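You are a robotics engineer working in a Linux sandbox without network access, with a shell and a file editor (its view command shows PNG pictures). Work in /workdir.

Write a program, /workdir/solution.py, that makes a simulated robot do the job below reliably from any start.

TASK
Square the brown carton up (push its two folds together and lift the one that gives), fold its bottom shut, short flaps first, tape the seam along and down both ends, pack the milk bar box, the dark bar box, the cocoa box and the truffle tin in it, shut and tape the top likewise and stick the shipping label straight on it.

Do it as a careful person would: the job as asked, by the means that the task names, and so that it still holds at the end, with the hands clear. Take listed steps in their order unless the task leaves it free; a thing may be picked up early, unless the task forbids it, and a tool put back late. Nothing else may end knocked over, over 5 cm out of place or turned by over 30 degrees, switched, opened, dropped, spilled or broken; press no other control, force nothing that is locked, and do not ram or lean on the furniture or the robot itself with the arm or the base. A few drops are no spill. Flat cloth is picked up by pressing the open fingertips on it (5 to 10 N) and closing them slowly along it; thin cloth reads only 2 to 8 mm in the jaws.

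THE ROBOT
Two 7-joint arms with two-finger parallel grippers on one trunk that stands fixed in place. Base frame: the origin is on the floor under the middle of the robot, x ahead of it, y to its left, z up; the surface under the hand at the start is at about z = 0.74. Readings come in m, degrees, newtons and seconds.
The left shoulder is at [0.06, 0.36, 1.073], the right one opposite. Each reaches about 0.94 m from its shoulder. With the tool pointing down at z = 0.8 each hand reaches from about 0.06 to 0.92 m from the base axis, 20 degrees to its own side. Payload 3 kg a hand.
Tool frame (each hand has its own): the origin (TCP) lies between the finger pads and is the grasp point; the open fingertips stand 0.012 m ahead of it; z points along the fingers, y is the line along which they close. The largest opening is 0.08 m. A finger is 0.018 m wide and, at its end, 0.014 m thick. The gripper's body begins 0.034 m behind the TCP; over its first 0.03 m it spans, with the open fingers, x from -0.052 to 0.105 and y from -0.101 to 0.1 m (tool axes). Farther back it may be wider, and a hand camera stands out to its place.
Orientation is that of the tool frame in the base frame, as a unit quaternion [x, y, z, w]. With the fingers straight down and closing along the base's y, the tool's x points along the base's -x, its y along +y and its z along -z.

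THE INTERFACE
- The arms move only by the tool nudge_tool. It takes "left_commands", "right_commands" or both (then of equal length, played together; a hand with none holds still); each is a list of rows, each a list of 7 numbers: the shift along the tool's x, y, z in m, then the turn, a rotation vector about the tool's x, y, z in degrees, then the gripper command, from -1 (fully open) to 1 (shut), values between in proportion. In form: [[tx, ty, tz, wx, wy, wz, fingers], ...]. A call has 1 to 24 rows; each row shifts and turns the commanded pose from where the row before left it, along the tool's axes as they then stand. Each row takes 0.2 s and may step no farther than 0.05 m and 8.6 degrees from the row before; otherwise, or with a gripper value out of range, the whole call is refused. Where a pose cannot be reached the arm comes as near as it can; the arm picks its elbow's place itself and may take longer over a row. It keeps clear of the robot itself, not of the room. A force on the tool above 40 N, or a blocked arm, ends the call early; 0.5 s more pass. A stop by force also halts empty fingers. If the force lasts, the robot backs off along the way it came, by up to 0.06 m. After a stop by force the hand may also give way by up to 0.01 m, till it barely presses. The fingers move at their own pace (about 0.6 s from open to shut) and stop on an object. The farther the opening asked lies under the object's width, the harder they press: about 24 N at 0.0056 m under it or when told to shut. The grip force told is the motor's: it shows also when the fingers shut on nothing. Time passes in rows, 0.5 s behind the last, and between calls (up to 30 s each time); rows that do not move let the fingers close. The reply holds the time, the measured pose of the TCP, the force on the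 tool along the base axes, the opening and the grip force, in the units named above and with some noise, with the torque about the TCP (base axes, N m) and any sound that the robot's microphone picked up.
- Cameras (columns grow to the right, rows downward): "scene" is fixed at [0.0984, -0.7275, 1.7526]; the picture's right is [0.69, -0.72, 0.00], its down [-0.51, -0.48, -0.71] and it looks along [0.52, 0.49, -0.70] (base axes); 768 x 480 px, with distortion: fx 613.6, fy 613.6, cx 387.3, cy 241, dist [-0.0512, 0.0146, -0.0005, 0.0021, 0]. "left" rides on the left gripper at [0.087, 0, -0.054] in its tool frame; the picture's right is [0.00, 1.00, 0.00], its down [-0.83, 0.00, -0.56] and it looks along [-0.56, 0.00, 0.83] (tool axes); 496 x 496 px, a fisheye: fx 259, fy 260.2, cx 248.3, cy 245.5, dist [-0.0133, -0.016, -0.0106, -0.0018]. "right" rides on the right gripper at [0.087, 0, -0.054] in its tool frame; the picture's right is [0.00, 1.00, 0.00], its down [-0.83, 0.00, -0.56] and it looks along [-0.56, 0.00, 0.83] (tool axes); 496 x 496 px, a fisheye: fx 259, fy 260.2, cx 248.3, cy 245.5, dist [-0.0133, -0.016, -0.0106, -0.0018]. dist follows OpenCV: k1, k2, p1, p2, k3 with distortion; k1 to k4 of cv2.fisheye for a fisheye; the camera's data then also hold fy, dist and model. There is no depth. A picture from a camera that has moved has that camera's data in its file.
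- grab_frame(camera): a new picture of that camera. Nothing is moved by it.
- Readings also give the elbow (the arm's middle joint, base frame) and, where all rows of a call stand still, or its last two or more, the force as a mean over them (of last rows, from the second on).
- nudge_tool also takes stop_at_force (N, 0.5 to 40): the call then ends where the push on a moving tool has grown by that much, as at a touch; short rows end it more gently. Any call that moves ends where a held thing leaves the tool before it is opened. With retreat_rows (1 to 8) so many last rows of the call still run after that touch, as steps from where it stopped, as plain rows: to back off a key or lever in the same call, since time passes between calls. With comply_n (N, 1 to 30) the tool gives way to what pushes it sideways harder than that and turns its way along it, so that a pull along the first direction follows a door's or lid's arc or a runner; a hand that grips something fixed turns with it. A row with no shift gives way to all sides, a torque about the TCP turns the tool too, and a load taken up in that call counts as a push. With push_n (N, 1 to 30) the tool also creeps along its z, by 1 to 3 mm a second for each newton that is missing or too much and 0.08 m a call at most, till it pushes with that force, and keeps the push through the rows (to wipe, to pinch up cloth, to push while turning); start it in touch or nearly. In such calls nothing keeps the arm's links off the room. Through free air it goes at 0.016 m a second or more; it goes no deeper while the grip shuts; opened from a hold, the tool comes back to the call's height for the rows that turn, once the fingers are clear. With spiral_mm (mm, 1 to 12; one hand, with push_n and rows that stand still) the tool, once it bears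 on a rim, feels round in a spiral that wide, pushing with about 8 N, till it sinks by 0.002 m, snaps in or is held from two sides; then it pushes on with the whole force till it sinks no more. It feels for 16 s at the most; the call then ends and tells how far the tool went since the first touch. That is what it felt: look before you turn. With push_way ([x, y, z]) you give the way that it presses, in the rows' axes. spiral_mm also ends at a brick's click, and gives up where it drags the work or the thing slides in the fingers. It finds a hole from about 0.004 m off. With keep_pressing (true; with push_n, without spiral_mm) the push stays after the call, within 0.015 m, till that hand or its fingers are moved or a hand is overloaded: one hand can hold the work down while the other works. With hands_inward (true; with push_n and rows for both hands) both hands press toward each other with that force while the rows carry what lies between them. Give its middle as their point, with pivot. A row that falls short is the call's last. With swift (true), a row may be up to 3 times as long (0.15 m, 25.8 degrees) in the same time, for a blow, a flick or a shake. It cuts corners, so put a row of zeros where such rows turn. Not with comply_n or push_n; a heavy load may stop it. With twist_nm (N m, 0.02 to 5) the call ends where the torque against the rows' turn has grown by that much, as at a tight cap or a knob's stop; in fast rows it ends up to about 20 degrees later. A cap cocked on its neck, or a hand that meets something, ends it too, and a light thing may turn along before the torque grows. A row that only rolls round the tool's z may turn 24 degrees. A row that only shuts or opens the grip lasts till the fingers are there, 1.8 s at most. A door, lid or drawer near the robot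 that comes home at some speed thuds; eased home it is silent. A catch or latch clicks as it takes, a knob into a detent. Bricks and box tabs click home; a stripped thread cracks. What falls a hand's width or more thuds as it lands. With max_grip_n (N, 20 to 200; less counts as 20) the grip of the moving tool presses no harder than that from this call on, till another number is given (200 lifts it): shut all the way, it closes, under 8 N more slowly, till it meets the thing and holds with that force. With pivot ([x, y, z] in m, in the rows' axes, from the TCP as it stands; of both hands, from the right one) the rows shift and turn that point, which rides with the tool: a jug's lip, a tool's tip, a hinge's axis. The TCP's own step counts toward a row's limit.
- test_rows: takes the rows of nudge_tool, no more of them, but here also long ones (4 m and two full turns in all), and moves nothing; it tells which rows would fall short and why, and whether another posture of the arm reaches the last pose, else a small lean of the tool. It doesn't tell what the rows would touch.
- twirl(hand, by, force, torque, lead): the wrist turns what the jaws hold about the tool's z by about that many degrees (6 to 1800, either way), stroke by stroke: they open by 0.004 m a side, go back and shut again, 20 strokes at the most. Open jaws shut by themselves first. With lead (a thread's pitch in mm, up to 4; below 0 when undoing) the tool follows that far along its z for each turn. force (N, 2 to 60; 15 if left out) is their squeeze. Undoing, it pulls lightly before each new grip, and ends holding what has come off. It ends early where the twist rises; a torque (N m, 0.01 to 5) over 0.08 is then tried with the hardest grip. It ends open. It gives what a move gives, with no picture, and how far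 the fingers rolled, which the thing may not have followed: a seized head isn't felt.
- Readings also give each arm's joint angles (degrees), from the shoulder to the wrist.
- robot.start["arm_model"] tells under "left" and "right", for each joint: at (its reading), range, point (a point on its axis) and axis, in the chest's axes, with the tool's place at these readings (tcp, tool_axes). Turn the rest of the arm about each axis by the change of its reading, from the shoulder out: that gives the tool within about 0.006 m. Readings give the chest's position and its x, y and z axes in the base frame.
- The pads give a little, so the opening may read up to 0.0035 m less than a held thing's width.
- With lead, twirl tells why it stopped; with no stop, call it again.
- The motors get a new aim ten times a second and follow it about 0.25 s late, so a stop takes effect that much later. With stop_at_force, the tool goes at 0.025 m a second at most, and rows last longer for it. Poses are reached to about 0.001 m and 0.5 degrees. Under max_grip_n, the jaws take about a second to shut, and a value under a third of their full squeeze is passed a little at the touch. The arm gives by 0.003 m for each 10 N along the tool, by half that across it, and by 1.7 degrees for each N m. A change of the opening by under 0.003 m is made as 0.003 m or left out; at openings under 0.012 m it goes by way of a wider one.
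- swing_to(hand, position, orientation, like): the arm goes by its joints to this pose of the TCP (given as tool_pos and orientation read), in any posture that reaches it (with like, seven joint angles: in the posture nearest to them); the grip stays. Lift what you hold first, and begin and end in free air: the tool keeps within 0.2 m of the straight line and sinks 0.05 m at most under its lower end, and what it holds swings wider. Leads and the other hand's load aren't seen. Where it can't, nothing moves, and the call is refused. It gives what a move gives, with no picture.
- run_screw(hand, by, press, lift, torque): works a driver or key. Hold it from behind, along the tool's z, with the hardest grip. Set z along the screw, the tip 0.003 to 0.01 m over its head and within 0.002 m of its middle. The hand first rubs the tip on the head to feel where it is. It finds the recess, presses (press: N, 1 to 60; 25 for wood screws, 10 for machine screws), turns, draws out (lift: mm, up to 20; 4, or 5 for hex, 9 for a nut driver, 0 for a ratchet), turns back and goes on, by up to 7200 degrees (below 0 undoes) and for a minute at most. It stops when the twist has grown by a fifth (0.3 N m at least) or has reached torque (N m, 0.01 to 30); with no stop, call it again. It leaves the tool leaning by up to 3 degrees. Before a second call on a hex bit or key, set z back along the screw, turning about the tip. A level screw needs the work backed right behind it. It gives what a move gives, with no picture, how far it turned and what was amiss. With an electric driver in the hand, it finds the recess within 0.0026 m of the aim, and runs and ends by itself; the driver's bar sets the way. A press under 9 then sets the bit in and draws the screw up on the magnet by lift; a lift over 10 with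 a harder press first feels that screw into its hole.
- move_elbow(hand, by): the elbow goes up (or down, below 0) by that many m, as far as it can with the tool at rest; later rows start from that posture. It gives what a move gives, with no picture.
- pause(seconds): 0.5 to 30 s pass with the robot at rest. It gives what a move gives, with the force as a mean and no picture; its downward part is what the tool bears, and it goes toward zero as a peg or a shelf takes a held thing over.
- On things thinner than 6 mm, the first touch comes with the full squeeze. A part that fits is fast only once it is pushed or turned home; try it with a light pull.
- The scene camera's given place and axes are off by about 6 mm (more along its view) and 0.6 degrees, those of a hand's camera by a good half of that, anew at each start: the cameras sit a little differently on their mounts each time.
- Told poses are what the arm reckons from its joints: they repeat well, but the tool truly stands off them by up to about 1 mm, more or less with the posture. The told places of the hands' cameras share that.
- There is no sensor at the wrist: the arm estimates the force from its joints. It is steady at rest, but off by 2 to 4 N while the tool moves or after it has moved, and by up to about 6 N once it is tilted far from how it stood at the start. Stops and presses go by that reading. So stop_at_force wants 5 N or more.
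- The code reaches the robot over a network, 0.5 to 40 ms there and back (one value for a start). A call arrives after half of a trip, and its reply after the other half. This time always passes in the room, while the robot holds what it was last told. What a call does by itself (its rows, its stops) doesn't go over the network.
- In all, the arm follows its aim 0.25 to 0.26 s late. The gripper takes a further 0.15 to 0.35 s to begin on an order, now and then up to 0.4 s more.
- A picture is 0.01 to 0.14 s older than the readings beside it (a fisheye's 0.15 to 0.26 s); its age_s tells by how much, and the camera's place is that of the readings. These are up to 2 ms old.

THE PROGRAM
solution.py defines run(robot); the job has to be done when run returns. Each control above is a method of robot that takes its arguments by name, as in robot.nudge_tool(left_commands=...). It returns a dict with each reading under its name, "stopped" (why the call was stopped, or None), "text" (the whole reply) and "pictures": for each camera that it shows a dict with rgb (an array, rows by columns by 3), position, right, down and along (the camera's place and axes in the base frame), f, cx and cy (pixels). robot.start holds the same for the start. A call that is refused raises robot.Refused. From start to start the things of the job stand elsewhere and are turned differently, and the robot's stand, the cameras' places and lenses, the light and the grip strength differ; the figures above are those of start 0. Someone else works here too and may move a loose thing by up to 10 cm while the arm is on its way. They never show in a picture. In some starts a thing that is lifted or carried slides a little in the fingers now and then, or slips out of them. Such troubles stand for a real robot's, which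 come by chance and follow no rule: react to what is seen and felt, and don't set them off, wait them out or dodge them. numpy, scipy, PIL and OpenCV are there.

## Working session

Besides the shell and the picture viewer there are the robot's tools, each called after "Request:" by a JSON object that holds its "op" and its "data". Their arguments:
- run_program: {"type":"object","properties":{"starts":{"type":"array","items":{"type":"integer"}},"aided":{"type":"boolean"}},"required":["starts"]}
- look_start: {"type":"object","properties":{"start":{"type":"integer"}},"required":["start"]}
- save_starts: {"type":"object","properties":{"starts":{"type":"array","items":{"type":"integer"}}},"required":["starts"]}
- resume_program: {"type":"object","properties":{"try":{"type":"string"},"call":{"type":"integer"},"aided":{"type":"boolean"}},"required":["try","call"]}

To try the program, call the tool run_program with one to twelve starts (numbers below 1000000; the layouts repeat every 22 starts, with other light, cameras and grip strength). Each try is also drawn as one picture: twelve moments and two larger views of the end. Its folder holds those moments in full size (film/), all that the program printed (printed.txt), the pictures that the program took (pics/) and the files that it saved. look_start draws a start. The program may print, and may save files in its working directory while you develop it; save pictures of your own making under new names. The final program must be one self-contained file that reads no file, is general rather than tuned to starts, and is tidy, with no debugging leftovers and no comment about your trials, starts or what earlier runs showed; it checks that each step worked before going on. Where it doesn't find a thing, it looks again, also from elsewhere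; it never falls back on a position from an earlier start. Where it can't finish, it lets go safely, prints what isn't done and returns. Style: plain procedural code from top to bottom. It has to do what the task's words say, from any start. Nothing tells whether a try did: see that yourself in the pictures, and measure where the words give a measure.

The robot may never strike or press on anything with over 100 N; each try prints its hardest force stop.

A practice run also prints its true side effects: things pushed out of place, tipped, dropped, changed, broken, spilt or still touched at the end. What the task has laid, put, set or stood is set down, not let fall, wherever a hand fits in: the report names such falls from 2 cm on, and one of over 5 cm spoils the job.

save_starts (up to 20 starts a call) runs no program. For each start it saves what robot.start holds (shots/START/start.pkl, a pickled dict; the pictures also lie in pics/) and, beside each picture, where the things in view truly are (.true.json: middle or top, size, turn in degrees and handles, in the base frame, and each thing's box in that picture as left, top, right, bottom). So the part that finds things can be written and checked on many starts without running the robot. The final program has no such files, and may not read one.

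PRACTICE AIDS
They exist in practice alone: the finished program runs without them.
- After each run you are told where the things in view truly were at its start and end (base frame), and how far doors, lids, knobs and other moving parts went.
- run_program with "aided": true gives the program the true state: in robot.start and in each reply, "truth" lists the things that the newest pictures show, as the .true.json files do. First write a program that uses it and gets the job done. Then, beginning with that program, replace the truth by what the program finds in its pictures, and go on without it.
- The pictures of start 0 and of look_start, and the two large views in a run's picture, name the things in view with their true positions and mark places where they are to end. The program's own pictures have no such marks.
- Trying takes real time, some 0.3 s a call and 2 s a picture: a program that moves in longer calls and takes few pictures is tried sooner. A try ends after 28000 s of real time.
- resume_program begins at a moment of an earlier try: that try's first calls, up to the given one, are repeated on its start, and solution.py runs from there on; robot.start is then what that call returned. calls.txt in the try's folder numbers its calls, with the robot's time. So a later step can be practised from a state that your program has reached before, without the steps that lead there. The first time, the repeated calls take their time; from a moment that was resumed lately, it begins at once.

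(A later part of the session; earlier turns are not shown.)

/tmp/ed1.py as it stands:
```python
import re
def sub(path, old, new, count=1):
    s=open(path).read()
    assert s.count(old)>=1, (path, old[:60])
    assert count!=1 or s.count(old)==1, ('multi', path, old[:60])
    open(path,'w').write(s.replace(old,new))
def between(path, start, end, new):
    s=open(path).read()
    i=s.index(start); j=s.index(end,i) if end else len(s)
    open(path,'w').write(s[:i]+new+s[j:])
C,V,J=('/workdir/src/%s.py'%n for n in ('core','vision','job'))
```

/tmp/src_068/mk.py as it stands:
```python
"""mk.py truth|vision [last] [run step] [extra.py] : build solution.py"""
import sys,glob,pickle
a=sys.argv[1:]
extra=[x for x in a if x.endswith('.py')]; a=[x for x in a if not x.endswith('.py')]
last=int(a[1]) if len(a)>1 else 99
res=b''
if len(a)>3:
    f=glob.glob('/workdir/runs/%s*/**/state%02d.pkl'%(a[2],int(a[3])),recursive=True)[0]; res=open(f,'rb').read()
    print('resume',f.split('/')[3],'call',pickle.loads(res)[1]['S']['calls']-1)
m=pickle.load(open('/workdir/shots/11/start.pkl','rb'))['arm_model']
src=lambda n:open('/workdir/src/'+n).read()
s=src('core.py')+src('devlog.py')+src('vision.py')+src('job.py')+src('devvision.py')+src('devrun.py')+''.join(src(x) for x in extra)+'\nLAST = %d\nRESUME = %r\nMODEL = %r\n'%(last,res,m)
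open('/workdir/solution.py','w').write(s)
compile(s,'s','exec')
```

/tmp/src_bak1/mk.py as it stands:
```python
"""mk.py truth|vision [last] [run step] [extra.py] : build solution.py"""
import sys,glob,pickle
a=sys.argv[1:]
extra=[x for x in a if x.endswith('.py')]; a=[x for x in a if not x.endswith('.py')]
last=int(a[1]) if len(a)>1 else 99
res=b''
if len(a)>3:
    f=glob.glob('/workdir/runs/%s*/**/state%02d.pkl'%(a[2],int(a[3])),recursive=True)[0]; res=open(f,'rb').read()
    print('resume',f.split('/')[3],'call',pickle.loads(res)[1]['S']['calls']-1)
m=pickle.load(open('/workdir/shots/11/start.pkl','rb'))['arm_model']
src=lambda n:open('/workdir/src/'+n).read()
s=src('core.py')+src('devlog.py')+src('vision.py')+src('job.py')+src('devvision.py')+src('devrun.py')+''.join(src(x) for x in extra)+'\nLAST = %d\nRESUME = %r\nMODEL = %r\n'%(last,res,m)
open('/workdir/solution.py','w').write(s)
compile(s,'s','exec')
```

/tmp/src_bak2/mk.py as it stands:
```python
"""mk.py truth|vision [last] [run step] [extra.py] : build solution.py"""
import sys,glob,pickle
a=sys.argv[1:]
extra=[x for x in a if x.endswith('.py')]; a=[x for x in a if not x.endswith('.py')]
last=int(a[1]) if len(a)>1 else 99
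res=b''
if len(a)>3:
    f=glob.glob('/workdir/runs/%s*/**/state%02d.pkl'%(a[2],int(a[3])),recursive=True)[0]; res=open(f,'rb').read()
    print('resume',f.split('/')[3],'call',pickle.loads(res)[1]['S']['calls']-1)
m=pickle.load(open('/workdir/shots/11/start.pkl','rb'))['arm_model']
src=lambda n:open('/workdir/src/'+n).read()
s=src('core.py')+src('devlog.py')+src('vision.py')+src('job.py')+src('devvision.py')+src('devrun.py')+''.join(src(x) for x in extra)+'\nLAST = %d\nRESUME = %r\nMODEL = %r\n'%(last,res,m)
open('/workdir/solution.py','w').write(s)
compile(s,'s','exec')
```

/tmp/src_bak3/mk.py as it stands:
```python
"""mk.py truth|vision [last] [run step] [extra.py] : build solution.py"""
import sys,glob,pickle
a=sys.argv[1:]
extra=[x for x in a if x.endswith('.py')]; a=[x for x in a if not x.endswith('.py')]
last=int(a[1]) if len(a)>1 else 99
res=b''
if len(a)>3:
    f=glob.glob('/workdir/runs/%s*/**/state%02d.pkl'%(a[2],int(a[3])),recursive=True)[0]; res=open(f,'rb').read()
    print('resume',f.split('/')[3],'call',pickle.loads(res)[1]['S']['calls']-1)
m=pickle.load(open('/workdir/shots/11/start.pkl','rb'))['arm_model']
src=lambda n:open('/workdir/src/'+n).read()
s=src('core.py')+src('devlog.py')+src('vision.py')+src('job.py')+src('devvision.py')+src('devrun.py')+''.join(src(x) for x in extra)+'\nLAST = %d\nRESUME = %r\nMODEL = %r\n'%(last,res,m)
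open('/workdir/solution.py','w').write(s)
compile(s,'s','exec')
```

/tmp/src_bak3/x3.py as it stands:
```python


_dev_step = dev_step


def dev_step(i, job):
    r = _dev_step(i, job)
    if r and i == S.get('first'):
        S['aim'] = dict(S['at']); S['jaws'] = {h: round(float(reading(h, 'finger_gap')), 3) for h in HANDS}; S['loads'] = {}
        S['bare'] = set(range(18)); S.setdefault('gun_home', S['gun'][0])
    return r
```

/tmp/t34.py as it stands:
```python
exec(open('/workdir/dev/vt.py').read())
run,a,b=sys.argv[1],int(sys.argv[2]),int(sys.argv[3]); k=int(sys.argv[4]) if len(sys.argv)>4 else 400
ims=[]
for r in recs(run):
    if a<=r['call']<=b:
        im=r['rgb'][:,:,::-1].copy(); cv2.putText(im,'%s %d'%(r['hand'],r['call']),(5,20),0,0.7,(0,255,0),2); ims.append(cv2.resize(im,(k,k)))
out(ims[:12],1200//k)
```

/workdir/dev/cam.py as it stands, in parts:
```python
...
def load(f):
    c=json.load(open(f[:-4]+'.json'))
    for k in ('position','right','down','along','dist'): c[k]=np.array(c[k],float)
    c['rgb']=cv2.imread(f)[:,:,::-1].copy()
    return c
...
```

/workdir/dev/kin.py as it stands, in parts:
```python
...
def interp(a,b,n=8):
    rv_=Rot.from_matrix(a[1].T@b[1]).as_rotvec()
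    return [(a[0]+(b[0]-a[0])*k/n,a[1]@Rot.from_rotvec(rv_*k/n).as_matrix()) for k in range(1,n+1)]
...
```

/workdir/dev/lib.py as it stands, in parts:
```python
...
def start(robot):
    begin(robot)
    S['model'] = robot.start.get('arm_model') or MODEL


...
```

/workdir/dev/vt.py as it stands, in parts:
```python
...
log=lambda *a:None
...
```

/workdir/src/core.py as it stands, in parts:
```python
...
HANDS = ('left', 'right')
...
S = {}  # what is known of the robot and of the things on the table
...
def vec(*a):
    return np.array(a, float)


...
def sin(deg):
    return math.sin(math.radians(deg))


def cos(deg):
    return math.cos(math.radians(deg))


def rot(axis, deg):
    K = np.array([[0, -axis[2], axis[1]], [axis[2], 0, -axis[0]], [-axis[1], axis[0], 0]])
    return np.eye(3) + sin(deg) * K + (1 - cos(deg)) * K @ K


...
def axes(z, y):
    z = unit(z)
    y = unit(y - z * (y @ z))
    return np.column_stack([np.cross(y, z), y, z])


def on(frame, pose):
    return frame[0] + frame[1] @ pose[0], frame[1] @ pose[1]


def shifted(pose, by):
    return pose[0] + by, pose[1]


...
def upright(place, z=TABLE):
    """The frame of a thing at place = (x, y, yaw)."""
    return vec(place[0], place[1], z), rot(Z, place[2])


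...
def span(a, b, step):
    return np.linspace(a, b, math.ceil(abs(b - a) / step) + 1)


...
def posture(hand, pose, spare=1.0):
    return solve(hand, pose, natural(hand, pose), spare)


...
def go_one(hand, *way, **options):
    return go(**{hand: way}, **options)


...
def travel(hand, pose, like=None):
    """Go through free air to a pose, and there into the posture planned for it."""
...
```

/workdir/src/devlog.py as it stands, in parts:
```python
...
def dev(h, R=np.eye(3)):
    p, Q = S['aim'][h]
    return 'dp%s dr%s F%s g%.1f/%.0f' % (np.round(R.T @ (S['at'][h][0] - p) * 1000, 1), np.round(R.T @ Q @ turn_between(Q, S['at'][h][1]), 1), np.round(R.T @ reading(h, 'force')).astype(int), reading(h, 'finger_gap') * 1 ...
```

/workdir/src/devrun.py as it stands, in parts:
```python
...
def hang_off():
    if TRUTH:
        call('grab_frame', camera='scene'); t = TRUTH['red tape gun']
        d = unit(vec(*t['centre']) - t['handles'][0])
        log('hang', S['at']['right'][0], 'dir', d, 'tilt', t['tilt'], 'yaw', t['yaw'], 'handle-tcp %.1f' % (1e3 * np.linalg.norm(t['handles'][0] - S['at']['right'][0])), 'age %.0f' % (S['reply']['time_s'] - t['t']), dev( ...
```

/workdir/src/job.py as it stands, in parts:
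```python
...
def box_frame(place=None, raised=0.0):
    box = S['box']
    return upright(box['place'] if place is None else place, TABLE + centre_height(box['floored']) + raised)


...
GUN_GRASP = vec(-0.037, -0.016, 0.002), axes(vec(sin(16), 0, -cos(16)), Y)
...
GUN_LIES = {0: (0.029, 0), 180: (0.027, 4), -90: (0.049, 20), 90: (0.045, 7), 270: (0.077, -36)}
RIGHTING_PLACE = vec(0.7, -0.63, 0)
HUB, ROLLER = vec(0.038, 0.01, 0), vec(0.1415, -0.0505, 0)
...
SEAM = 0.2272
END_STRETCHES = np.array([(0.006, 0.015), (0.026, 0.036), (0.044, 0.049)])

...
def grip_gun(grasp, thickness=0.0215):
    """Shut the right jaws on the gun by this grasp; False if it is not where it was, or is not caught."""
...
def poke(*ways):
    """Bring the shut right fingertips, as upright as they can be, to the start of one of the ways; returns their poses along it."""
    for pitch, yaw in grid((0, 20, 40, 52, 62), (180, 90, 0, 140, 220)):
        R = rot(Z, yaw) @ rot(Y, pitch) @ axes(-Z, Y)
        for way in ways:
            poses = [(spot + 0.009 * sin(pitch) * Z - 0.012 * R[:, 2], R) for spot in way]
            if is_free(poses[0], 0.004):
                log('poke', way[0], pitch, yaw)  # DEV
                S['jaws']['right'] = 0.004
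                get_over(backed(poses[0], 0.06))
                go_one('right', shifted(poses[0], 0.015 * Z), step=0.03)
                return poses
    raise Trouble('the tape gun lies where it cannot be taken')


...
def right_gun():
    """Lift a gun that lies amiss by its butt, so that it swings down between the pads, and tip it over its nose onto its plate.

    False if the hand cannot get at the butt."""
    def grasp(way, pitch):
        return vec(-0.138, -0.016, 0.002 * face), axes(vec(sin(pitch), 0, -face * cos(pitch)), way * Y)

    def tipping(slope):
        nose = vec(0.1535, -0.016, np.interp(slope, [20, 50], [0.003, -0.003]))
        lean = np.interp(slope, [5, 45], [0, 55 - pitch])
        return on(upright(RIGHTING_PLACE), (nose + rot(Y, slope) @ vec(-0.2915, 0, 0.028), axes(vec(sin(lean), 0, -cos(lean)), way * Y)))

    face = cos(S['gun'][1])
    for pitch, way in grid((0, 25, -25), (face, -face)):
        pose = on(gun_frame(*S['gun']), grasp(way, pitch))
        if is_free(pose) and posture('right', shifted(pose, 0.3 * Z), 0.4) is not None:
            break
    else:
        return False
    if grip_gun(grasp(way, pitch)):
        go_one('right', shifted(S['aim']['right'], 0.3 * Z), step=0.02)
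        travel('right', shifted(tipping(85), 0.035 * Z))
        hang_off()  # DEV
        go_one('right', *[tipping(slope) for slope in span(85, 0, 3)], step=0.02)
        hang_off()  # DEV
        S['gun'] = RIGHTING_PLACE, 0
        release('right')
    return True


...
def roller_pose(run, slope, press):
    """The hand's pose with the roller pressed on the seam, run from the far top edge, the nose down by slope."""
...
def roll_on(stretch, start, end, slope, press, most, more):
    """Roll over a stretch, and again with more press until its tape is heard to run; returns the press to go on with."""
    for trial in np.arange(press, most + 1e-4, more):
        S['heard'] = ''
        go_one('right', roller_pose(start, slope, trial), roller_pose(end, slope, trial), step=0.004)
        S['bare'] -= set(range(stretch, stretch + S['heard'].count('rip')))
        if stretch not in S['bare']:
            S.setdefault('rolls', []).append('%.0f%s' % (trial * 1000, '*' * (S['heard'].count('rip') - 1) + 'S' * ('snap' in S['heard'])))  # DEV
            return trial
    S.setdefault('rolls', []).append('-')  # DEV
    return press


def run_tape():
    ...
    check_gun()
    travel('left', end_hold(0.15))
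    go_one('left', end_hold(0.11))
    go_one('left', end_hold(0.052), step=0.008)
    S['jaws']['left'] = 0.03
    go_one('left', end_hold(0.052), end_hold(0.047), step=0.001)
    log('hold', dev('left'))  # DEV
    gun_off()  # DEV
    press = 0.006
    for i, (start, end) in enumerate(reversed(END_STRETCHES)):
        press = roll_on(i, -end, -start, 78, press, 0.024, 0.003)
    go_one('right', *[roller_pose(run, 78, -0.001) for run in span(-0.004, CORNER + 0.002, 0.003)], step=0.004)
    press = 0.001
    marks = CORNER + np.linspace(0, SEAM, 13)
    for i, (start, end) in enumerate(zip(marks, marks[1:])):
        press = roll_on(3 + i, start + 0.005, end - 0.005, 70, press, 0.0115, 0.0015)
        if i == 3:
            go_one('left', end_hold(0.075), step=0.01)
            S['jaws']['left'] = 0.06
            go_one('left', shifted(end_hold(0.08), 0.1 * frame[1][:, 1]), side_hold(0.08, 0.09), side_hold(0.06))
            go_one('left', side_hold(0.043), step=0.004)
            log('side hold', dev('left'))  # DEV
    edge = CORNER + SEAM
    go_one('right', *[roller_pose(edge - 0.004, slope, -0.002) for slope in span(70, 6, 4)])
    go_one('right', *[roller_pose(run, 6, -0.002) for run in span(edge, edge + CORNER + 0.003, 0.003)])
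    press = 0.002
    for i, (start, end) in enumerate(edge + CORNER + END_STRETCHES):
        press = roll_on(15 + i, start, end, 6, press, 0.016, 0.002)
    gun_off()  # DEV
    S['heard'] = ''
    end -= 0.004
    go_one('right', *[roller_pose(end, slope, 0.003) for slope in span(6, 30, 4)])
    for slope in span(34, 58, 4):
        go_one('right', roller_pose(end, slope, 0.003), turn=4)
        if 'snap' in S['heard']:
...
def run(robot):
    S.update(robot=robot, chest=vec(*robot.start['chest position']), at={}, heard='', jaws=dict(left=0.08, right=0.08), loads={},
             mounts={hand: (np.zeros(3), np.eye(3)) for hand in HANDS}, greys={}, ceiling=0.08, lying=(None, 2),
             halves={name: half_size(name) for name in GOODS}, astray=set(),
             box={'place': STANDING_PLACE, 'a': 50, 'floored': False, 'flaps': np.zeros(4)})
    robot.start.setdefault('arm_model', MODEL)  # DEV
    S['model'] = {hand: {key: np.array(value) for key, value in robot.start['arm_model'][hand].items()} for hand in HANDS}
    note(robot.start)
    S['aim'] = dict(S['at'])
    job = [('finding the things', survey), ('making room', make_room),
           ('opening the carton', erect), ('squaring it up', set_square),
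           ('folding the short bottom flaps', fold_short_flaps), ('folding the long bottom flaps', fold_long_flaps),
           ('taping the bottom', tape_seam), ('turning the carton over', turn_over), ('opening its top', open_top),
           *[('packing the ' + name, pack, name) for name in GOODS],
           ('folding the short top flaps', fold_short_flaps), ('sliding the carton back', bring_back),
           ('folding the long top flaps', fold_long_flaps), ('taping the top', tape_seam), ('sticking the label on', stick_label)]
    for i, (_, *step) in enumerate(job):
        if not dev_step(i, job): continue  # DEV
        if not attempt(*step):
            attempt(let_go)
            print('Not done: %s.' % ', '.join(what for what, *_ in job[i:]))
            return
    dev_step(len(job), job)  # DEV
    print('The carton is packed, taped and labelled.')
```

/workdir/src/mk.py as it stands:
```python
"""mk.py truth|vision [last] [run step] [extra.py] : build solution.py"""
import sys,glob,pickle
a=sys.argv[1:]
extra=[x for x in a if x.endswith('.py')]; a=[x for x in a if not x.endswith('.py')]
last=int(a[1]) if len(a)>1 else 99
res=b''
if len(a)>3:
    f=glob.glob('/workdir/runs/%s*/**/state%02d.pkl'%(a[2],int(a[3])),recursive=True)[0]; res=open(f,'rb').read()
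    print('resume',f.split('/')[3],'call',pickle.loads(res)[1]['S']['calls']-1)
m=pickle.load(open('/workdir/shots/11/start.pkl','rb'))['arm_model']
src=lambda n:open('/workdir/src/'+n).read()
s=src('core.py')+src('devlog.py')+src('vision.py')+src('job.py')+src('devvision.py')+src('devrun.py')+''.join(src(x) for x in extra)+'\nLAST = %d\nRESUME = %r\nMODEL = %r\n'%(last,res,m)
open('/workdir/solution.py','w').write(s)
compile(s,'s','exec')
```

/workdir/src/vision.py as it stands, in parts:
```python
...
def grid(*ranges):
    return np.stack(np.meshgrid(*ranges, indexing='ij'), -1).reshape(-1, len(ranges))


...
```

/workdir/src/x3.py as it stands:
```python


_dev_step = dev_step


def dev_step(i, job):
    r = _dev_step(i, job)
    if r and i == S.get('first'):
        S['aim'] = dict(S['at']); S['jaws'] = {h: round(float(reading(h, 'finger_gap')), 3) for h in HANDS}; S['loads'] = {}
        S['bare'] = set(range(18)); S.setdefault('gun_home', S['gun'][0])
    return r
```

```bash
cd /workdir; cat > /tmp/t61.py <<'E'
exec(open('/workdir/dev/vt.py').read())
st=pickle.load(open('/workdir/shots/11/start.pkl','rb'))
S['model']={h:{k:np.array(v) for k,v in st['arm_model'][h].items()} for h in HANDS}; S['chest']=vec(*st['chest position'])
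rg=S['model']['right']['range']
for place in (vec(0.72,-0.62,-25),vec(0.74,-0.62,-25),vec(0.76,-0.62,-25),vec(0.78,-0.62,-25),vec(0.76,-0.6,-25),vec(0.76,-0.6,-30)):
  o=[]
  for way in (1,-1):
    for pitch in (0,25,-25):
        def tipping(slope):
            nose = vec(0.1535, -0.016, np.interp(slope, [20, 50], [0.003, -0.003]))
            lean = np.interp(slope, [5, 45], [0, 55 - pitch])
            return on(upright(place), (nose + rot(Y, slope) @ vec(-0.2915, 0, 0.028), axes(vec(sin(lean), 0, -cos(lean)), way * Y)))
        qs=[posture('right',p,0) for p in [shifted(tipping(85),0.035*Z)]+[tipping(s) for s in span(85,0,10)]]
        if any(q is None for q in qs): o.append('none'); continue
        m=np.minimum(np.array(qs)-rg[:,0],rg[:,1]-np.array(qs)).min(0); o.append('%d:%d'%(m.argmin()+1,m.min()))
  print(place,o)
E
python3 /tmp/t61.py; grep -h "gun (" runs/07[48]*/log.txt | awk '/^#2[0-9] /{print $3,$4,$5}' | sort -k2 -n | uniq | awk 'NR%3==1' | tr '\n' ' '
cat > src/x10.py <<'E'


def tape_seam():
    S['aim'].update(S['at']); S['jaws'].update(right=0, left=0.03)
    frame = box_frame()
    S['aim']['left'] = on(frame, (vec(-0.08, 0, 0.047) + rot(Y, -25) @ vec(0, 0, 0.0158), rot(Y, -25) @ axes(-Z, Y)))
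    S['aim']['right'] = roller_pose(-0.049, 78, -0.025)
    def step(run, press, **k):
        S['heard'] = ''
        go_one('right', roller_pose(run, 78, press), step=0.004)
        R = S['at']['right']; p, Q = on(R, (-GUN_GRASP[1].T @ GUN_GRASP[0], GUN_GRASP[1].T))
        log('%.0f %.0f' % (run * 1e3, press * 1e3), S['heard'], (frame[1].T @ (p + Q @ ROLLER - frame[0]) * 1e3 - vec(0, 0, 52.8)).round(1), dev('right', frame[1]))
    step(-0.049, 0.006)
    for d in (47, 44, 42, 40, 38, 36, 33, 30, 26):
        step(-d / 1e3, 0.006)
    for d in (36, 26):
        step(-d / 1e3, 0.009)
    for d in (21, 15, 6):
        step(-d / 1e3, 0.009)
E
python3 src/mk.py vision 7 087_start47 6 x10.py
```

```text
[  0.72  -0.62 -25.  ] ['6:5', '6:44', 'none', '6:5', '7:31', 'none']
[  0.74  -0.62 -25.  ] ['6:7', '4:34', 'none', '6:7', '7:31', 'none']
[  0.76  -0.62 -25.  ] ['6:9', 'none', 'none', '6:9', 'none', 'none']
[  0.78  -0.62 -25.  ] ['6:11', 'none', 'none', '6:11', 'none', 'none']
[  0.76  -0.6  -25.  ] ['6:8', 'none', 'none', '6:8', 'none', 'none']
[  0.76  -0.6  -30.  ] ['6:10', 'none', 'none', '6:10', 'none', 'none']
(0.752 -0.639 -4) (0.763 -0.616 10) (0.795 -0.600 32) (0.782 -0.597 22) (0.818 -0.595 -13) (0.830 -0.585 -9) (0.734 -0.567 1) (0.823 -0.531 12) (0.761 -0.518 10) (0.812 -0.493 7) (0.757 -0.477 3) resume 087_start47 call 214
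```

Request:
{"op": "resume_program", "data": {"try": "087_start47", "call": 240, "aided": true}}

```text
start 47: the program ran to its end; ended at 404 s after 15 calls; force stops 0; side effects: pk carton back bottom is still touched; pk carton front bottom is still touched; pk gun is still touched; picture: runs/089_start47/film.png
truly, at the start (base frame, m): brown carton middle [0.738, -0.21, 0.742], turned -83.0 degrees; milk bar box middle [0.61, 0.017, 0.758], turned 29.0 degrees; brown carton inside top [0.694, -0.216, 0.818], turned -83.0 degrees; dark bar box middle [0.746, -0.005, 0.758], turned 20.0 degrees; cocoa box middle [0.723, 0.105, 0.758], turned -116.0 degrees; truffle tin middle [0.61, 0.19, 0.758], turned 12.0 degrees; shipping label middle [0.869, 0.136, 0.815], turned -94.0 degrees; brown carton front bottom flap middle [0.65, -0.222, 0.742], turned to 0.0 degrees (shut 90.0, open 0.0); brown carton back bottom flap middle [0.669, -0.37, 0.751], turned to 0.0 degrees (shut 90.0, open 0.0); brown carton left bottom flap middle [0.649, -0.186, 0.748], turned to 0.0 degrees (shut 90.0, open 0.0); brown carton right bottom flap middle [0.677, -0.405, 0.744], turned to -0.0 degrees (shut 90.0, open 0.0); label feeder middle [0.895, 0.134, 0.777], turned -94.0 degrees; brown carton back wall middle [0.757, -0.359, 0.751], turned to 178.0 degrees (shut 90.0, open 0.0); brown carton left wall middle [0.734, -0.176, 0.748], turned to 2.0 degrees (shut 90.0, open 0.0); brown carton right wall middle [0.762, -0.394, 0.744], turned to 2.0 degrees (shut 90.0, open 0.0); brown carton left top flap middle [0.818, -0.165, 0.748], turned to 0.0 degrees (shut 90.0, open 0.0)
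truly, at the end (base frame, m): brown carton middle [0.656, -0.269, 0.867], turned -17.0 degrees; milk bar box middle [0.605, 0.084, 0.758], turned 29.0 degrees; brown carton inside top [0.678, -0.195, 0.911], turned -17.0 degrees; dark bar box middle [0.741, 0.224, 0.758], turned -10.0 degrees; cocoa box middle [0.742, 0.107, 0.758], turned 153.0 degrees; truffle tin middle [0.61, 0.19, 0.758], turned 12.0 degrees; shipping label middle [0.869, 0.136, 0.815], turned -94.0 degrees; brown carton left bottom flap middle [0.611, -0.176, 0.913], turned to 90.0 degrees (shut 90.0, open 0.0); red tape gun middle [0.815, -0.241, 1.066], turned -19.0 degrees; brown carton left wall middle [0.575, -0.163, 0.866], turned to 87.4 degrees (shut 90.0, open 0.0); brown carton front bottom flap middle [0.667, -0.232, 0.917], turned to 90.3 degrees (shut 90.0, open 0.0); brown carton back bottom flap middle [0.696, -0.16, 0.917], turned to 90.3 degrees (shut 90.0, open 0.0); brown carton back wall middle [0.707, -0.124, 0.867], turned to 92.6 degrees (shut 90.0, open 0.0); brown carton left top flap middle [0.575, -0.163, 0.781], turned to -0.3 degrees (shut 90.0, open 0.0); brown carton right bottom flap middle [0.752, -0.216, 0.914], turned to 90.0 degrees (shut 90.0, open 0.0); brown carton front top flap middle [0.656, -0.268, 0.778], turned to 0.7 degrees (shut 90.0, open 0.0)
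truly, parts that move: brown carton front bottom flap turns from 90 (shut) to 0 (open) degrees: 0 at the start, -61.4 to 90.3 on the way, 90.3 at the end; brown carton back bottom flap turns from 90 (shut) to 0 (open) degrees: 0 at the start, -61.3 to 90.3 on the way, 90.3 at the end; brown carton left bottom flap turns from 90 (shut) to 0 (open) degrees: 0 at the start, 0 to 124.2 on the way, 90 at the end; brown carton right bottom flap turns from 90 (shut) to 0 (open) degrees: -0 at the start, -0 to 129.7 on the way, 90 at the end; brown carton back wall turns from 90 (shut) to 0 (open) degrees: 178 at the start, 46.2 to 178 on the way, 92.6 at the end; brown carton left wall turns from 90 (shut) to 0 (open) degrees: 2 at the start, 2 to 133.8 on the way, 87.4 at the end; brown carton right wall turns from 90 (shut) to 0 (open) degrees: 2 at the start, 2 to 133.8 on the way, 87.4 at the end; brown carton left top flap turns from 90 (shut) to 0 (open) degrees: 0 at the start, -0.4 to 0 on the way, -0.3 at the end
The carton is packed, taped and labelled.
```

```bash
cd /workdir; cat runs/089_start47/log.txt | cut -c1-200; grep -h "cut " runs/0[78]*/log.txt | awk '{for(i=1;i<=NF;i++) if($i=="snap"){print $(i+1),$(i+2),$(i+3); break}}' | sort | uniq -c | sort -rn | head -30
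```

```text
#214 === step 6 taping the bottom t=390
#215 -49 6 heard: rip [124.5  -1.6 -47.9] dp[ 1.3 -0.8  1. ] dr[-0.3 -1.1 -0.2] F[ 5 -1 -4] g22.0/33
#216 -47 6  [124.   -2.3 -45.8] dp[ 1.3 -0.8  1.1] dr[-0.5 -1.  -0. ] F[ 5 -1 -5] g22.0/34
#217 -44 6  [124.   -2.4 -43. ] dp[ 1.1 -0.8  0.9] dr[-0.5 -1.  -0.1] F[ 4 -1 -5] g22.0/33
#218 -42 6 heard: rip [123.8  -2.1 -41.3] dp[ 0.8 -0.4  0.6] dr[-0.6 -1.1 -0. ] F[ 4  0 -6] g22.0/33
#219 -40 6  [123.9  -2.  -39.5] dp[ 1.  -0.4  0.4] dr[-0.5 -1.  -0.1] F[ 6  0 -5] g22.0/34
#220 -38 6  [124.   -2.  -37.9] dp[ 0.8 -0.4  0. ] dr[-0.5 -1.1  0. ] F[ 6 -1 -6] g22.0/33
#221 -36 6  [124.2  -1.6 -35.4] dp[1.3 0.  0.5] dr[-0.5 -1.  -0.1] F[ 5 -1 -5] g22.0/32
#222 -33 6  [123.8  -2.4 -32.5] dp[ 0.6 -0.6  0.4] dr[-0.6 -1.1 -0.2] F[ 6  0 -6] g22.0/33
#223 -30 6  [124.1  -2.3 -29.7] dp[ 1.2 -0.6  0.2] dr[-0.5 -1.  -0.1] F[ 5  0 -6] g22.0/33
#224 -26 6  [123.7  -2.3 -24.8] dp[ 1.  -0.8  1.1] dr[-0.5 -1.  -0. ] F[ 4  0 -3] g22.0/33
#225 -36 9  [123.2  -2.8 -33.7] dp[ 1.3 -1.3  2.1] dr[-0.5 -1.7 -0.2] F[ 6 -1 -3] g22.0/33
#226 -26 9  [122.8  -3.3 -24.9] dp[ 1.8 -1.5  0.9] dr[-0.6 -1.4 -0.1] F[ 6 -1 -6] g22.0/33
#227 -21 9 heard: rip [122.7  -2.7 -20. ] dp[ 1.7 -0.9  0.8] dr[-0.6 -1.4 -0.1] F[ 5 -1 -4] g22.0/33
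#228 -15 9  [122.6  -2.5 -13.9] dp[ 1.7 -0.9  1. ] dr[-0.5 -1.3 -0.1] F[ 7 -2 -6] g22.0/34
#229 -6 9  [122.6  -2.6  -4.4] dp[ 1.4 -1.   1.4] dr[-0.5 -1.5 -0.2] F[ 7  0 -4] g22.0/33
#229 === step 7 turning the carton over t=404
     64 6 6 6
      5 9 9 9
      5 6 9 9
      2 9 9 12
      2 6 - 9
      1 6 9 12
      1 6 6 9
      1 12 12 15
      1 12 12 12
```

```bash
cd /workdir; grep -h "cut " runs/087_start48/log.txt runs/087_start51/log.txt | cut -c1-120; grep -l "6 - 9" runs/*/log.txt; grep -h "cut " runs/0[78]*/log.txt | grep -v "087_" | awk '{s=""; for(i=NF-2;i<=NF;i++) s=s" "$i; print s}' | sort | uniq -c | sort -rn | head;  grep -h "cut " runs/0[78]*/log.txt | grep -v "087_" | grep "\*\|S\|-" | cut -c1-120; ls start0/pics shots/11/pics
```

```text
#370 cut 46.0 heard: snap 6 9 9 2 2 2 2 2 2 2 2 2 2 2 2 2 2 2
#678 cut 50.0 heard: snap 6 6 6 4 4 4 4 4 6 6 6 6 6 6* 6 4 4 4
#782 cut 46.0 heard: snap 6 6 6 1 1 1 1 1 1S 1 1 1 1 1 1 2 4 4
#887 cut 50.0 heard: snap 6 6 6 1 1 1 1 1 1S 1 1 1 1 1 1 2 4 4
#991 cut 50.0 heard: ripheard: snap 6 6 6 1 1 1 1 1 1S 1 1 1 1 1 1 2 6 6
#1093 cut 50.0 heard: snap 6 6 6 1 1 1 1 1 1S 1 1 1 1 1 1 2 6 6
#1197 cut 50.0 heard: snap 6 6 6 1 1 1 1 1 1S 1 1 1 1 1 1 2 2 2
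#1307 cut 54.0 heard: snap 6 6 6 1 1 1 1 1 1S 1 1 1 1 1 1 2 2 10
#264 cut 50.0 heard: snap 12 12 15 2 2 2 2 4 4 4 4 4 4 4 4 2 2 4
#574 cut 46.0 heard: snap 12 12 12 2 2 2 2 2 2 2 2 2 2 2 4 2 2 2
#675 cut 50.0 heard: snap 6 6 6 1 1 1 1 1 1 1 1 1 1 1 1 2 2 4
#776 cut 46.0 heard: snap 6 6 6 1 1 1 1 1S 1 1 1 1 1 1 1 2 2 2
#878 cut 50.0 heard: snap 6 6 6 1 1 1 1 1 1 1 1 1 1 1 1 2 4 4
#980 cut 50.0 heard: snap 6 6 6 1 1 1 1 1 1 1 1 1 1S 1 1 2 4 4
#1080 cut 46.0 heard: snap 6 6 6 1 1 1 1 1 1 1 1 1 1S 1 1 2 2 2
#1183 cut 50.0 heard: snap 6 6 6 1S 1 1 1 1 1 1* 1 1 1 1* 1 2 4 4
#1283 cut 50.0 heard: snap 6 6 6 1S 1 1 1 1 1 1 1 1 1S 1 1 2 2 2
runs/074_start6/log.txt
runs/087_start47/log.txt
     24  4 4 4
     24  2 2 2
     14  2 4 4
      7  2 2 4
      6  6 6 6
      3  2 6 6
      1  8 8 8
      1  6 6 8
      1  4 6 6
      1  4 4 6
#585 cut 54.0 heard: snap 6 6 6 4 4 4 4 4 4* 4 4 4 4 4 - 8 8 8
#539 cut 54.0 heard: snap 6 6 6 2 2 2 2 2 2 2 4* 4 4 4 - 6 6 6
#560 cut 50.0 heard: snap 6 6 6 4 4 4 4 4 4 4 4 4 4* 4 - 4 4 4
#576 cut 50.0 heard: ripheard: ripheard: snap 6 6 6 4 4 4 4 4 4 4 4* 4 4 4 - 6 6 6
#651 cut 50.0 heard: ripheard: snap 6 6 6 1 1 1 1 1 1S 1 1 1 1 1 1 2 2 2
#561 cut 50.0 heard: snap 6 - 9 1 1 1 1 1 1 1 1 1 1 1 1 2 2 2
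#652 cut 46.0 heard: ripheard: snap 6 6 6 1 1 1 1 1 1S 1 1 1 1 1 1 2 2 2
#640 cut 50.0 heard: snap 6 6 6 4 4 4 4 4 4 4 4 4 4 4* 4 6 6 6
#555 cut 50.0 heard: snap 6 6 6 4 4 4 4 4 4 4 4* 4 4 4* 4 4 4 4
#623 cut 50.0 heard: snap 6 9 9 4 4 4 4 4 4 4 4 4 4* 4 - 4 4 4
#556 cut 50.0 heard: snap 6 6 6 4 4 4 4 4 4 4 6* 6 6 6 - 6 6 6
#569 cut 50.0 heard: snap 6 6 9 2 2 2 2 4 4 4 4* 4 4 4 - 6 6 6
#290 cut 50.0 heard: snap 6 6 6 2 2 2 2 2 2 2 - 2 4 4 4 2 2 4
#377 cut 50.0 heard: snap 6 6 6 1 1 1 1 1 1S 1 4 4 4 4 4 2 2 2
#281 cut 50.0 heard: snap 6 - 9 4 4 4 4 4 4 4 4 4 4 4 4 2 2 2
#375 cut 58.0  6 6 6 1 1 1 1 1 1S 1 1 1 1 1 1 2 2 2
#784 cut 46.0 heard: snap 6 6 6 1 1 1 1 1 1S 1 1 1 1 1 1 2 4 4
#875 cut 50.0 heard: snap 6 6 6 1 1 1 1 1 1S 1 1 1 1 1 1 2 2 2
#969 cut 50.0 heard: ripheard: snap 6 6 6 1 1 1 1 1 1S 1 1 1 1 1 1 2 6 6
#1060 cut 50.0 heard: snap 6 6 6 1 1 1 1 1 1S 1 1 1 1 1 1 2 4 4
#1153 cut 50.0 heard: snap 6 6 6 1 1 1 1 1 1S 1 1 1 1 1 1 2 4 4
#1245 cut 50.0 heard: snap 6 6 6 1 1 1 1 1 1S 1 1 1 1 1 1 2 4 4
#1336 cut 50.0 heard: snap 6 6 6 1 1 1 1 1 1S 1 1 1 1 1 1 2 4 4
#678 cut 50.0 heard: snap 6 6 6 4 4 4 4 4 6 6 6 6 6 6* 6 4 4 4
#782 cut 46.0 heard: snap 6 6 6 1 1 1 1 1 1S 1 1 1 1 1 1 2 4 4
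#887 cut 50.0 heard: snap 6 6 6 1 1 1 1 1 1S 1 1 1 1 1 1 2 4 4
#991 cut 50.0 heard: ripheard: snap 6 6 6 1 1 1 1 1 1S 1 1 1 1 1 1 2 6 6
#1093 cut 50.0 heard: snap 6 6 6 1 1 1 1 1 1S 1 1 1 1 1 1 2 6 6
#1197 cut 50.0 heard: snap 6 6 6 1 1 1 1 1 1S 1 1 1 1 1 1 2 2 2
#1307 cut 54.0 heard: snap 6 6 6 1 1 1 1 1 1S 1 1 1 1 1 1 2 2 10
#776 cut 46.0 heard: snap 6 6 6 1 1 1 1 1S 1 1 1 1 1 1 1 2 2 2
#980 cut 50.0 heard: snap 6 6 6 1 1 1 1 1 1 1 1 1 1S 1 1 2 4 4
#1080 cut 46.0 heard: snap 6 6 6 1 1 1 1 1 1 1 1 1 1S 1 1 2 2 2
#1183 cut 50.0 heard: snap 6 6 6 1S 1 1 1 1 1 1* 1 1 1 1* 1 2 4 4
#1283 cut 50.0 heard: snap 6 6 6 1S 1 1 1 1 1 1 1 1 1S 1 1 2 2 2
shots/11/pics:
000_left.json
000_left.png
000_left.true.json
000_right.json
000_right.png
000_right.true.json
000_scene.json
000_scene.png
000_scene.true.json

start0/pics:
000_left.json
000_left.png
000_right.json
000_right.png
000_scene.json
000_scene.png
```

```bash
cd /workdir; cp -r src /tmp/src_bak4; cat > /tmp/e61.py <<'E'
exec(open('/tmp/ed1.py').read())
sub(J, "RIGHTING_PLACE = vec(0.7, -0.63, 0)", "RIGHTING_PLACE = vec(0.73, -0.62, -25)")
sub(J, "(0.044, 0.049)])", "(0.046, 0.049)])")
sub(J, "grid((0, 20, 40, 52, 62), (180, 90, 0, 140, 220))", "grid((0, 20, 40, 52, 62), (160, 90, 0, 130, 180))")
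sub(J, "for pitch, way in grid((0, 25, -25), (face, -face)):", "for pitch, way in grid((25, 0), (face, -face)):")
sub(J, """        S['bare'] -= set(range(stretch, stretch + S['heard'].count('rip')))
""", """        S['bare'] -= set(sorted(S['bare'], key=lambda other: abs(other - stretch - 0.1))[:S['heard'].count('rip')])
""")
sub(J, """    press = 0.006
    for i, (start""", """    S['bare'], press = set(range(18)), 0.007
    for i, (start""")
sub(J, """    press = 0.001
    marks""", """    press = 0.0025
    marks""")
sub(J, "70, press, 0.0115, 0.0015)", "70, press, 0.0115, 0.002)")
sub(J, """    press = 0.002
    for i, (start, end) in enumerate(edge""", """    press = 0.003
    for i, (start, end) in enumerate(edge""")
sub(J, """    if grip_gun(grasp(way, pitch)):
""", """    log('right', pitch, way)  # DEV
    if grip_gun(grasp(way, pitch)):
""")
E
python3 /tmp/e61.py; python3 src/mk.py vision 7 087_start48 6 x3.py
```

```text
resume 087_start48 call 186
```

Request:
{"op": "resume_program", "data": {"try": "087_start48", "call": 211, "aided": true}}

```text
start 48: the program ran to its end; ended at 1945 s after 836 calls; force stops 0; side effects: none; picture: runs/090_start48/film.png
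truly, at the start (base frame, m): brown carton middle [0.692, -0.07, 0.742], turned -80.0 degrees; milk bar box middle [0.613, 0.117, 0.758], turned 86.0 degrees; brown carton inside top [0.648, -0.077, 0.818], turned -80.0 degrees; dark bar box middle [0.792, 0.14, 0.758], turned -97.0 degrees; cocoa box middle [0.827, 0.309, 0.758], turned -117.0 degrees; truffle tin middle [0.641, 0.265, 0.758], turned -91.0 degrees; shipping label middle [0.927, 0.165, 0.815], turned -89.0 degrees; brown carton front bottom flap middle [0.604, -0.085, 0.742], turned to 0.0 degrees (shut 90.0, open 0.0); brown carton left bottom flap middle [0.602, -0.05, 0.748], turned to 0.0 degrees (shut 90.0, open 0.0); brown carton back bottom flap middle [0.63, -0.233, 0.751], turned to 0.0 degrees (shut 90.0, open 0.0); brown carton left wall middle [0.686, -0.035, 0.748], turned to 2.0 degrees (shut 90.0, open 0.0); brown carton back wall middle [0.718, -0.217, 0.751], turned to 178.0 degrees (shut 90.0, open 0.0); brown carton front top flap middle [0.779, -0.054, 0.742], turned to 0.0 degrees (shut 90.0, open 0.0); brown carton left top flap middle [0.769, -0.02, 0.748], turned to 0.0 degrees (shut 90.0, open 0.0); brown carton back top flap middle [0.805, -0.202, 0.751], turned to 0.0 degrees (shut 90.0, open 0.0)
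truly, at the end (base frame, m): brown carton middle [0.658, -0.273, 0.866], turned -17.0 degrees; milk bar box middle [0.613, 0.117, 0.758], turned 86.0 degrees; brown carton inside top [0.68, -0.199, 0.911], turned -17.0 degrees; dark bar box middle [0.792, 0.14, 0.758], turned -97.0 degrees; cocoa box middle [0.836, 0.319, 0.758], turned -148.0 degrees; truffle tin middle [0.641, 0.265, 0.758], turned -91.0 degrees; shipping label middle [0.927, 0.165, 0.815], turned -89.0 degrees; red tape gun middle [0.709, -0.582, 0.767], turned 167.0 degrees; brown carton left bottom flap middle [0.612, -0.18, 0.914], turned to 88.6 degrees (shut 90.0, open 0.0); brown carton back bottom flap middle [0.7, -0.156, 0.941], turned to 52.2 degrees (shut 90.0, open 0.0); brown carton left wall middle [0.576, -0.168, 0.866], turned to 87.5 degrees (shut 90.0, open 0.0); brown carton front bottom flap middle [0.666, -0.246, 0.943], turned to 46.6 degrees (shut 90.0, open 0.0); brown carton back wall middle [0.708, -0.127, 0.866], turned to 92.5 degrees (shut 90.0, open 0.0); brown carton right bottom flap middle [0.754, -0.22, 0.914], turned to 88.7 degrees (shut 90.0, open 0.0); brown carton front top flap middle [0.658, -0.272, 0.778], turned to 1.3 degrees (shut 90.0, open 0.0); brown carton left top flap middle [0.576, -0.168, 0.782], turned to -0.3 degrees (shut 90.0, open 0.0)
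truly, parts that move: brown carton front bottom flap turns from 90 (shut) to 0 (open) degrees: 0 at the start, -61.4 to 85.8 on the way, 46.6 at the end; brown carton left bottom flap turns from 90 (shut) to 0 (open) degrees: 0 at the start, 0 to 123.9 on the way, 88.6 at the end; brown carton back bottom flap turns from 90 (shut) to 0 (open) degrees: 0 at the start, -62.5 to 89.5 on the way, 52.2 at the end; brown carton left wall turns from 90 (shut) to 0 (open) degrees: 2 at the start, 2 to 133.6 on the way, 87.5 at the end; brown carton back wall turns from 90 (shut) to 0 (open) degrees: 178 at the start, 46.4 to 178 on the way, 92.5 at the end; brown carton front top flap turns from 90 (shut) to 0 (open) degrees: 0 at the start, -0.7 to 2.9 on the way, 1.3 at the end; brown carton left top flap turns from 90 (shut) to 0 (open) degrees: 0 at the start, -0.3 to 0 on the way, -0.3 at the end; brown carton back top flap turns from 90 (shut) to 0 (open) degrees: 0 at the start, -0.4 to 5.5 on the way, 2 at the end
tape_seam: the tape gun could not be taken
tape_seam: the tape gun could not be taken
tape_seam: the tape gun could not be taken
tape_seam: the tape gun could not be taken
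tape_seam: the tape gun could not be taken
tape_seam: the tape gun could not be taken
tape_seam: the tape gun could not be taken
tape_seam: the tape gun could not be taken
Not done: taping the bottom, turning the carton over, opening its top, packing the milk bar box, packing the dark bar box, packing the cocoa box, packing the truffle tin, folding the short top flaps, sliding the carton back, folding the long top flaps, taping the top, sticking the label on.
```

```bash
cd /workdir; head -30 runs/090_start48/log.txt | cut -c1-170; python3 /tmp/t34.py 090_start48 195 225 400
```

```text
#186 === step 6 taping the bottom t=350
#187 MOVED red tape gun [0.81, -0.629, 0.769] 0.0 [0.863, -0.522, 0.767] 152.0
#190 gun (0.864 -0.522 151) e(1.1 -0.2 -1.4) q0.80 lie 180
#190 poke [ 0.832 -0.508  0.797] 0 160
#193 MOVED red tape gun [0.863, -0.522, 0.767] 152.0 [0.712, -0.583, 0.769] 153.0
#194 pulled dp[ 1.9 -0.5  5.5] dr[-0.1 -0.5  0.1] F[ 4 -1  8] g3.4/0
#198 gun NOT SEEN q0.62
#201 gun (0.714 -0.584 152) e(1.8 -0.3 -0.5) q0.75 lie 180
#201 poke [ 0.681 -0.571  0.797] 0 160
#206 pulled dp[ 1.7 -0.5  5.6] dr[-0.  -0.1 -0. ] F[2 1 8] g3.4/0
#210 gun NOT SEEN q0.62
#213 gun (0.712 -0.582 153) e(1.6 -0.4 -0.4) q0.77 lie 180
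#213 poke [ 0.679 -0.569  0.797] 0 160
#218 pulled dp[ 1.6 -0.6  5.5] dr[-0.1 -0.5 -0. ] F[ 5 -2 10] g3.5/0
#222 gun NOT SEEN q0.62
#225 gun (0.712 -0.583 153) e(1.6 -0.6 -0.4) q0.77 lie 180
#225 poke [ 0.679 -0.569  0.797] 0 160
#230 pulled dp[ 1.  -0.4  5.5] dr[-0.3 -0.2  0.3] F[3 0 8] g3.2/0
#234 gun NOT SEEN q0.62
#237 gun (0.712 -0.584 153) e(1.3 -0.3 -0.5) q0.76 lie 180
#237 poke [ 0.68  -0.571  0.797] 0 160
#242 pulled dp[ 1.1 -1.7  5.7] dr[-0.3 -0.3 -0.3] F[ 5 -3  9] g3.4/0
#246 gun NOT SEEN q0.62
#249 gun (0.711 -0.583 154) e(1.5 -0.2 -0.5) q0.77 lie 180
#249 poke [ 0.678 -0.57   0.797] 0 160
#254 pulled dp[ 1.8 -1.7  5.3] dr[-0.2 -0.2  0.3] F[ 4 -4  7] g3.4/0
#258 gun NOT SEEN q0.62
#261 gun (0.711 -0.585 154) e(2.1 -0.7 -1.0) q0.77 lie 180
#261 poke [ 0.678 -0.572  0.797] 0 160
#266 pulled dp[ 1.7 -2.2  5.7] dr[-0.  -0.2 -0.1] F[ 1 -3  9] g3.5/1
```

View /workdir/pics/m.png

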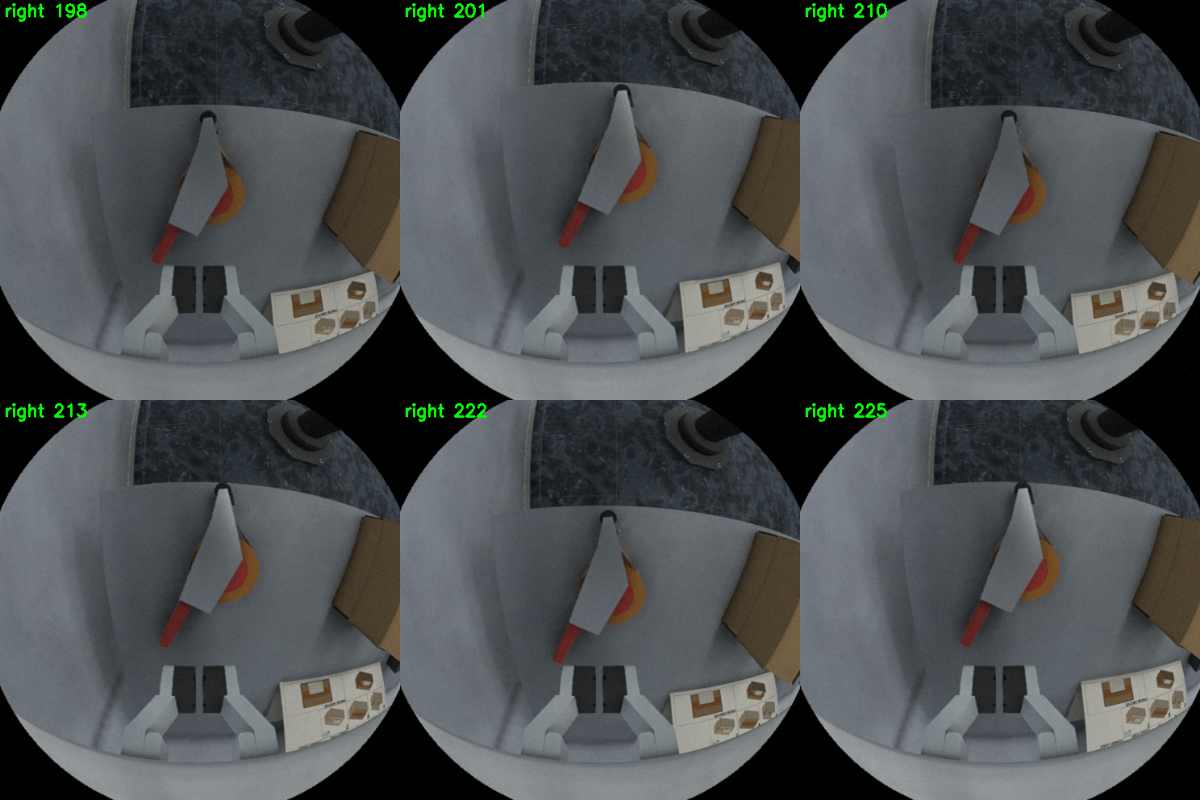

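```bash
cd /workdir; cat > /tmp/e62.py <<'E'
exec(open('/tmp/ed1.py').read())
sub(J, "for pitch, way in grid((25, 0), (face, -face)):", "for pitch, way in grid((0, 25, -25), (face, -face)):")
sub(J, """    def tipping(slope):
        nose = vec(0.1535, -0.016, np.interp(slope, [20, 50], [0.003, -0.003]))
        lean = np.interp(slope, [5, 45], [0, 55 - pitch])
        return on(upright(RIGHTING_PLACE), (nose + rot(Y, slope) @ vec(-0.2915, 0, 0.028), axes(vec(sin(lean), 0, -cos(lean)), way * Y)))
""", """    def leaning(spot, lean):
        return on(upright(RIGHTING_PLACE), (spot, axes(vec(sin(lean), 0, -cos(lean)), way * Y)))

    def tipping(slope):
        nose = vec(0.1535, -0.016, np.interp(slope, [20, 50], [0.003, -0.003]))
        return leaning(nose + rot(Y, slope) @ vec(-0.2915, 0, 0.028), np.interp(slope, [5, 45], [0, 30]))
""")
sub(J, """        travel('right', shifted(tipping(85), 0.035 * Z))
""", """        travel('right', leaning(vec(-0.13, 0, 0.335), -25))
        hang_off()  # DEV
        travel('right', shifted(tipping(85), 0.035 * Z))
""")
E
python3 /tmp/e62.py; cat > /tmp/t62.py <<'E'
exec(open('/workdir/dev/vt.py').read())
st=pickle.load(open('/workdir/shots/11/start.pkl','rb'))
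S['model']={h:{k:np.array(v) for k,v in st['arm_model'][h].items()} for h in HANDS}; S['chest']=vec(*st['chest position'])
for way in (1,-1):
    for x in (-0.1,-0.13,-0.16):
        print(way,x,posture('right',on(upright(RIGHTING_PLACE),(vec(x,0,0.335),axes(vec(-sin(25),0,-cos(25)),way*Y))),0.4))
E
python3 /tmp/t62.py; python3 src/mk.py vision 7 087_start48 6 x3.py
```

```text
1 -0.1 [-21.472  31.066   0.403  71.32    1.483 102.551   3.915]
1 -0.13 [-21.318  24.213   0.396  82.004   1.579  98.72    3.966]
1 -0.16 [-21.149  18.136   0.397  91.066   1.681  95.724   4.047]
-1 -0.1 [ -21.475   31.033    0.402   71.363    1.482  102.541 -176.09 ]
-1 -0.13 [ -21.321   24.185    0.394   82.039    1.577   98.714 -176.038]
-1 -0.16 [ -21.152   18.109    0.396   91.096    1.68    95.72  -175.958]
resume 087_start48 call 186
```

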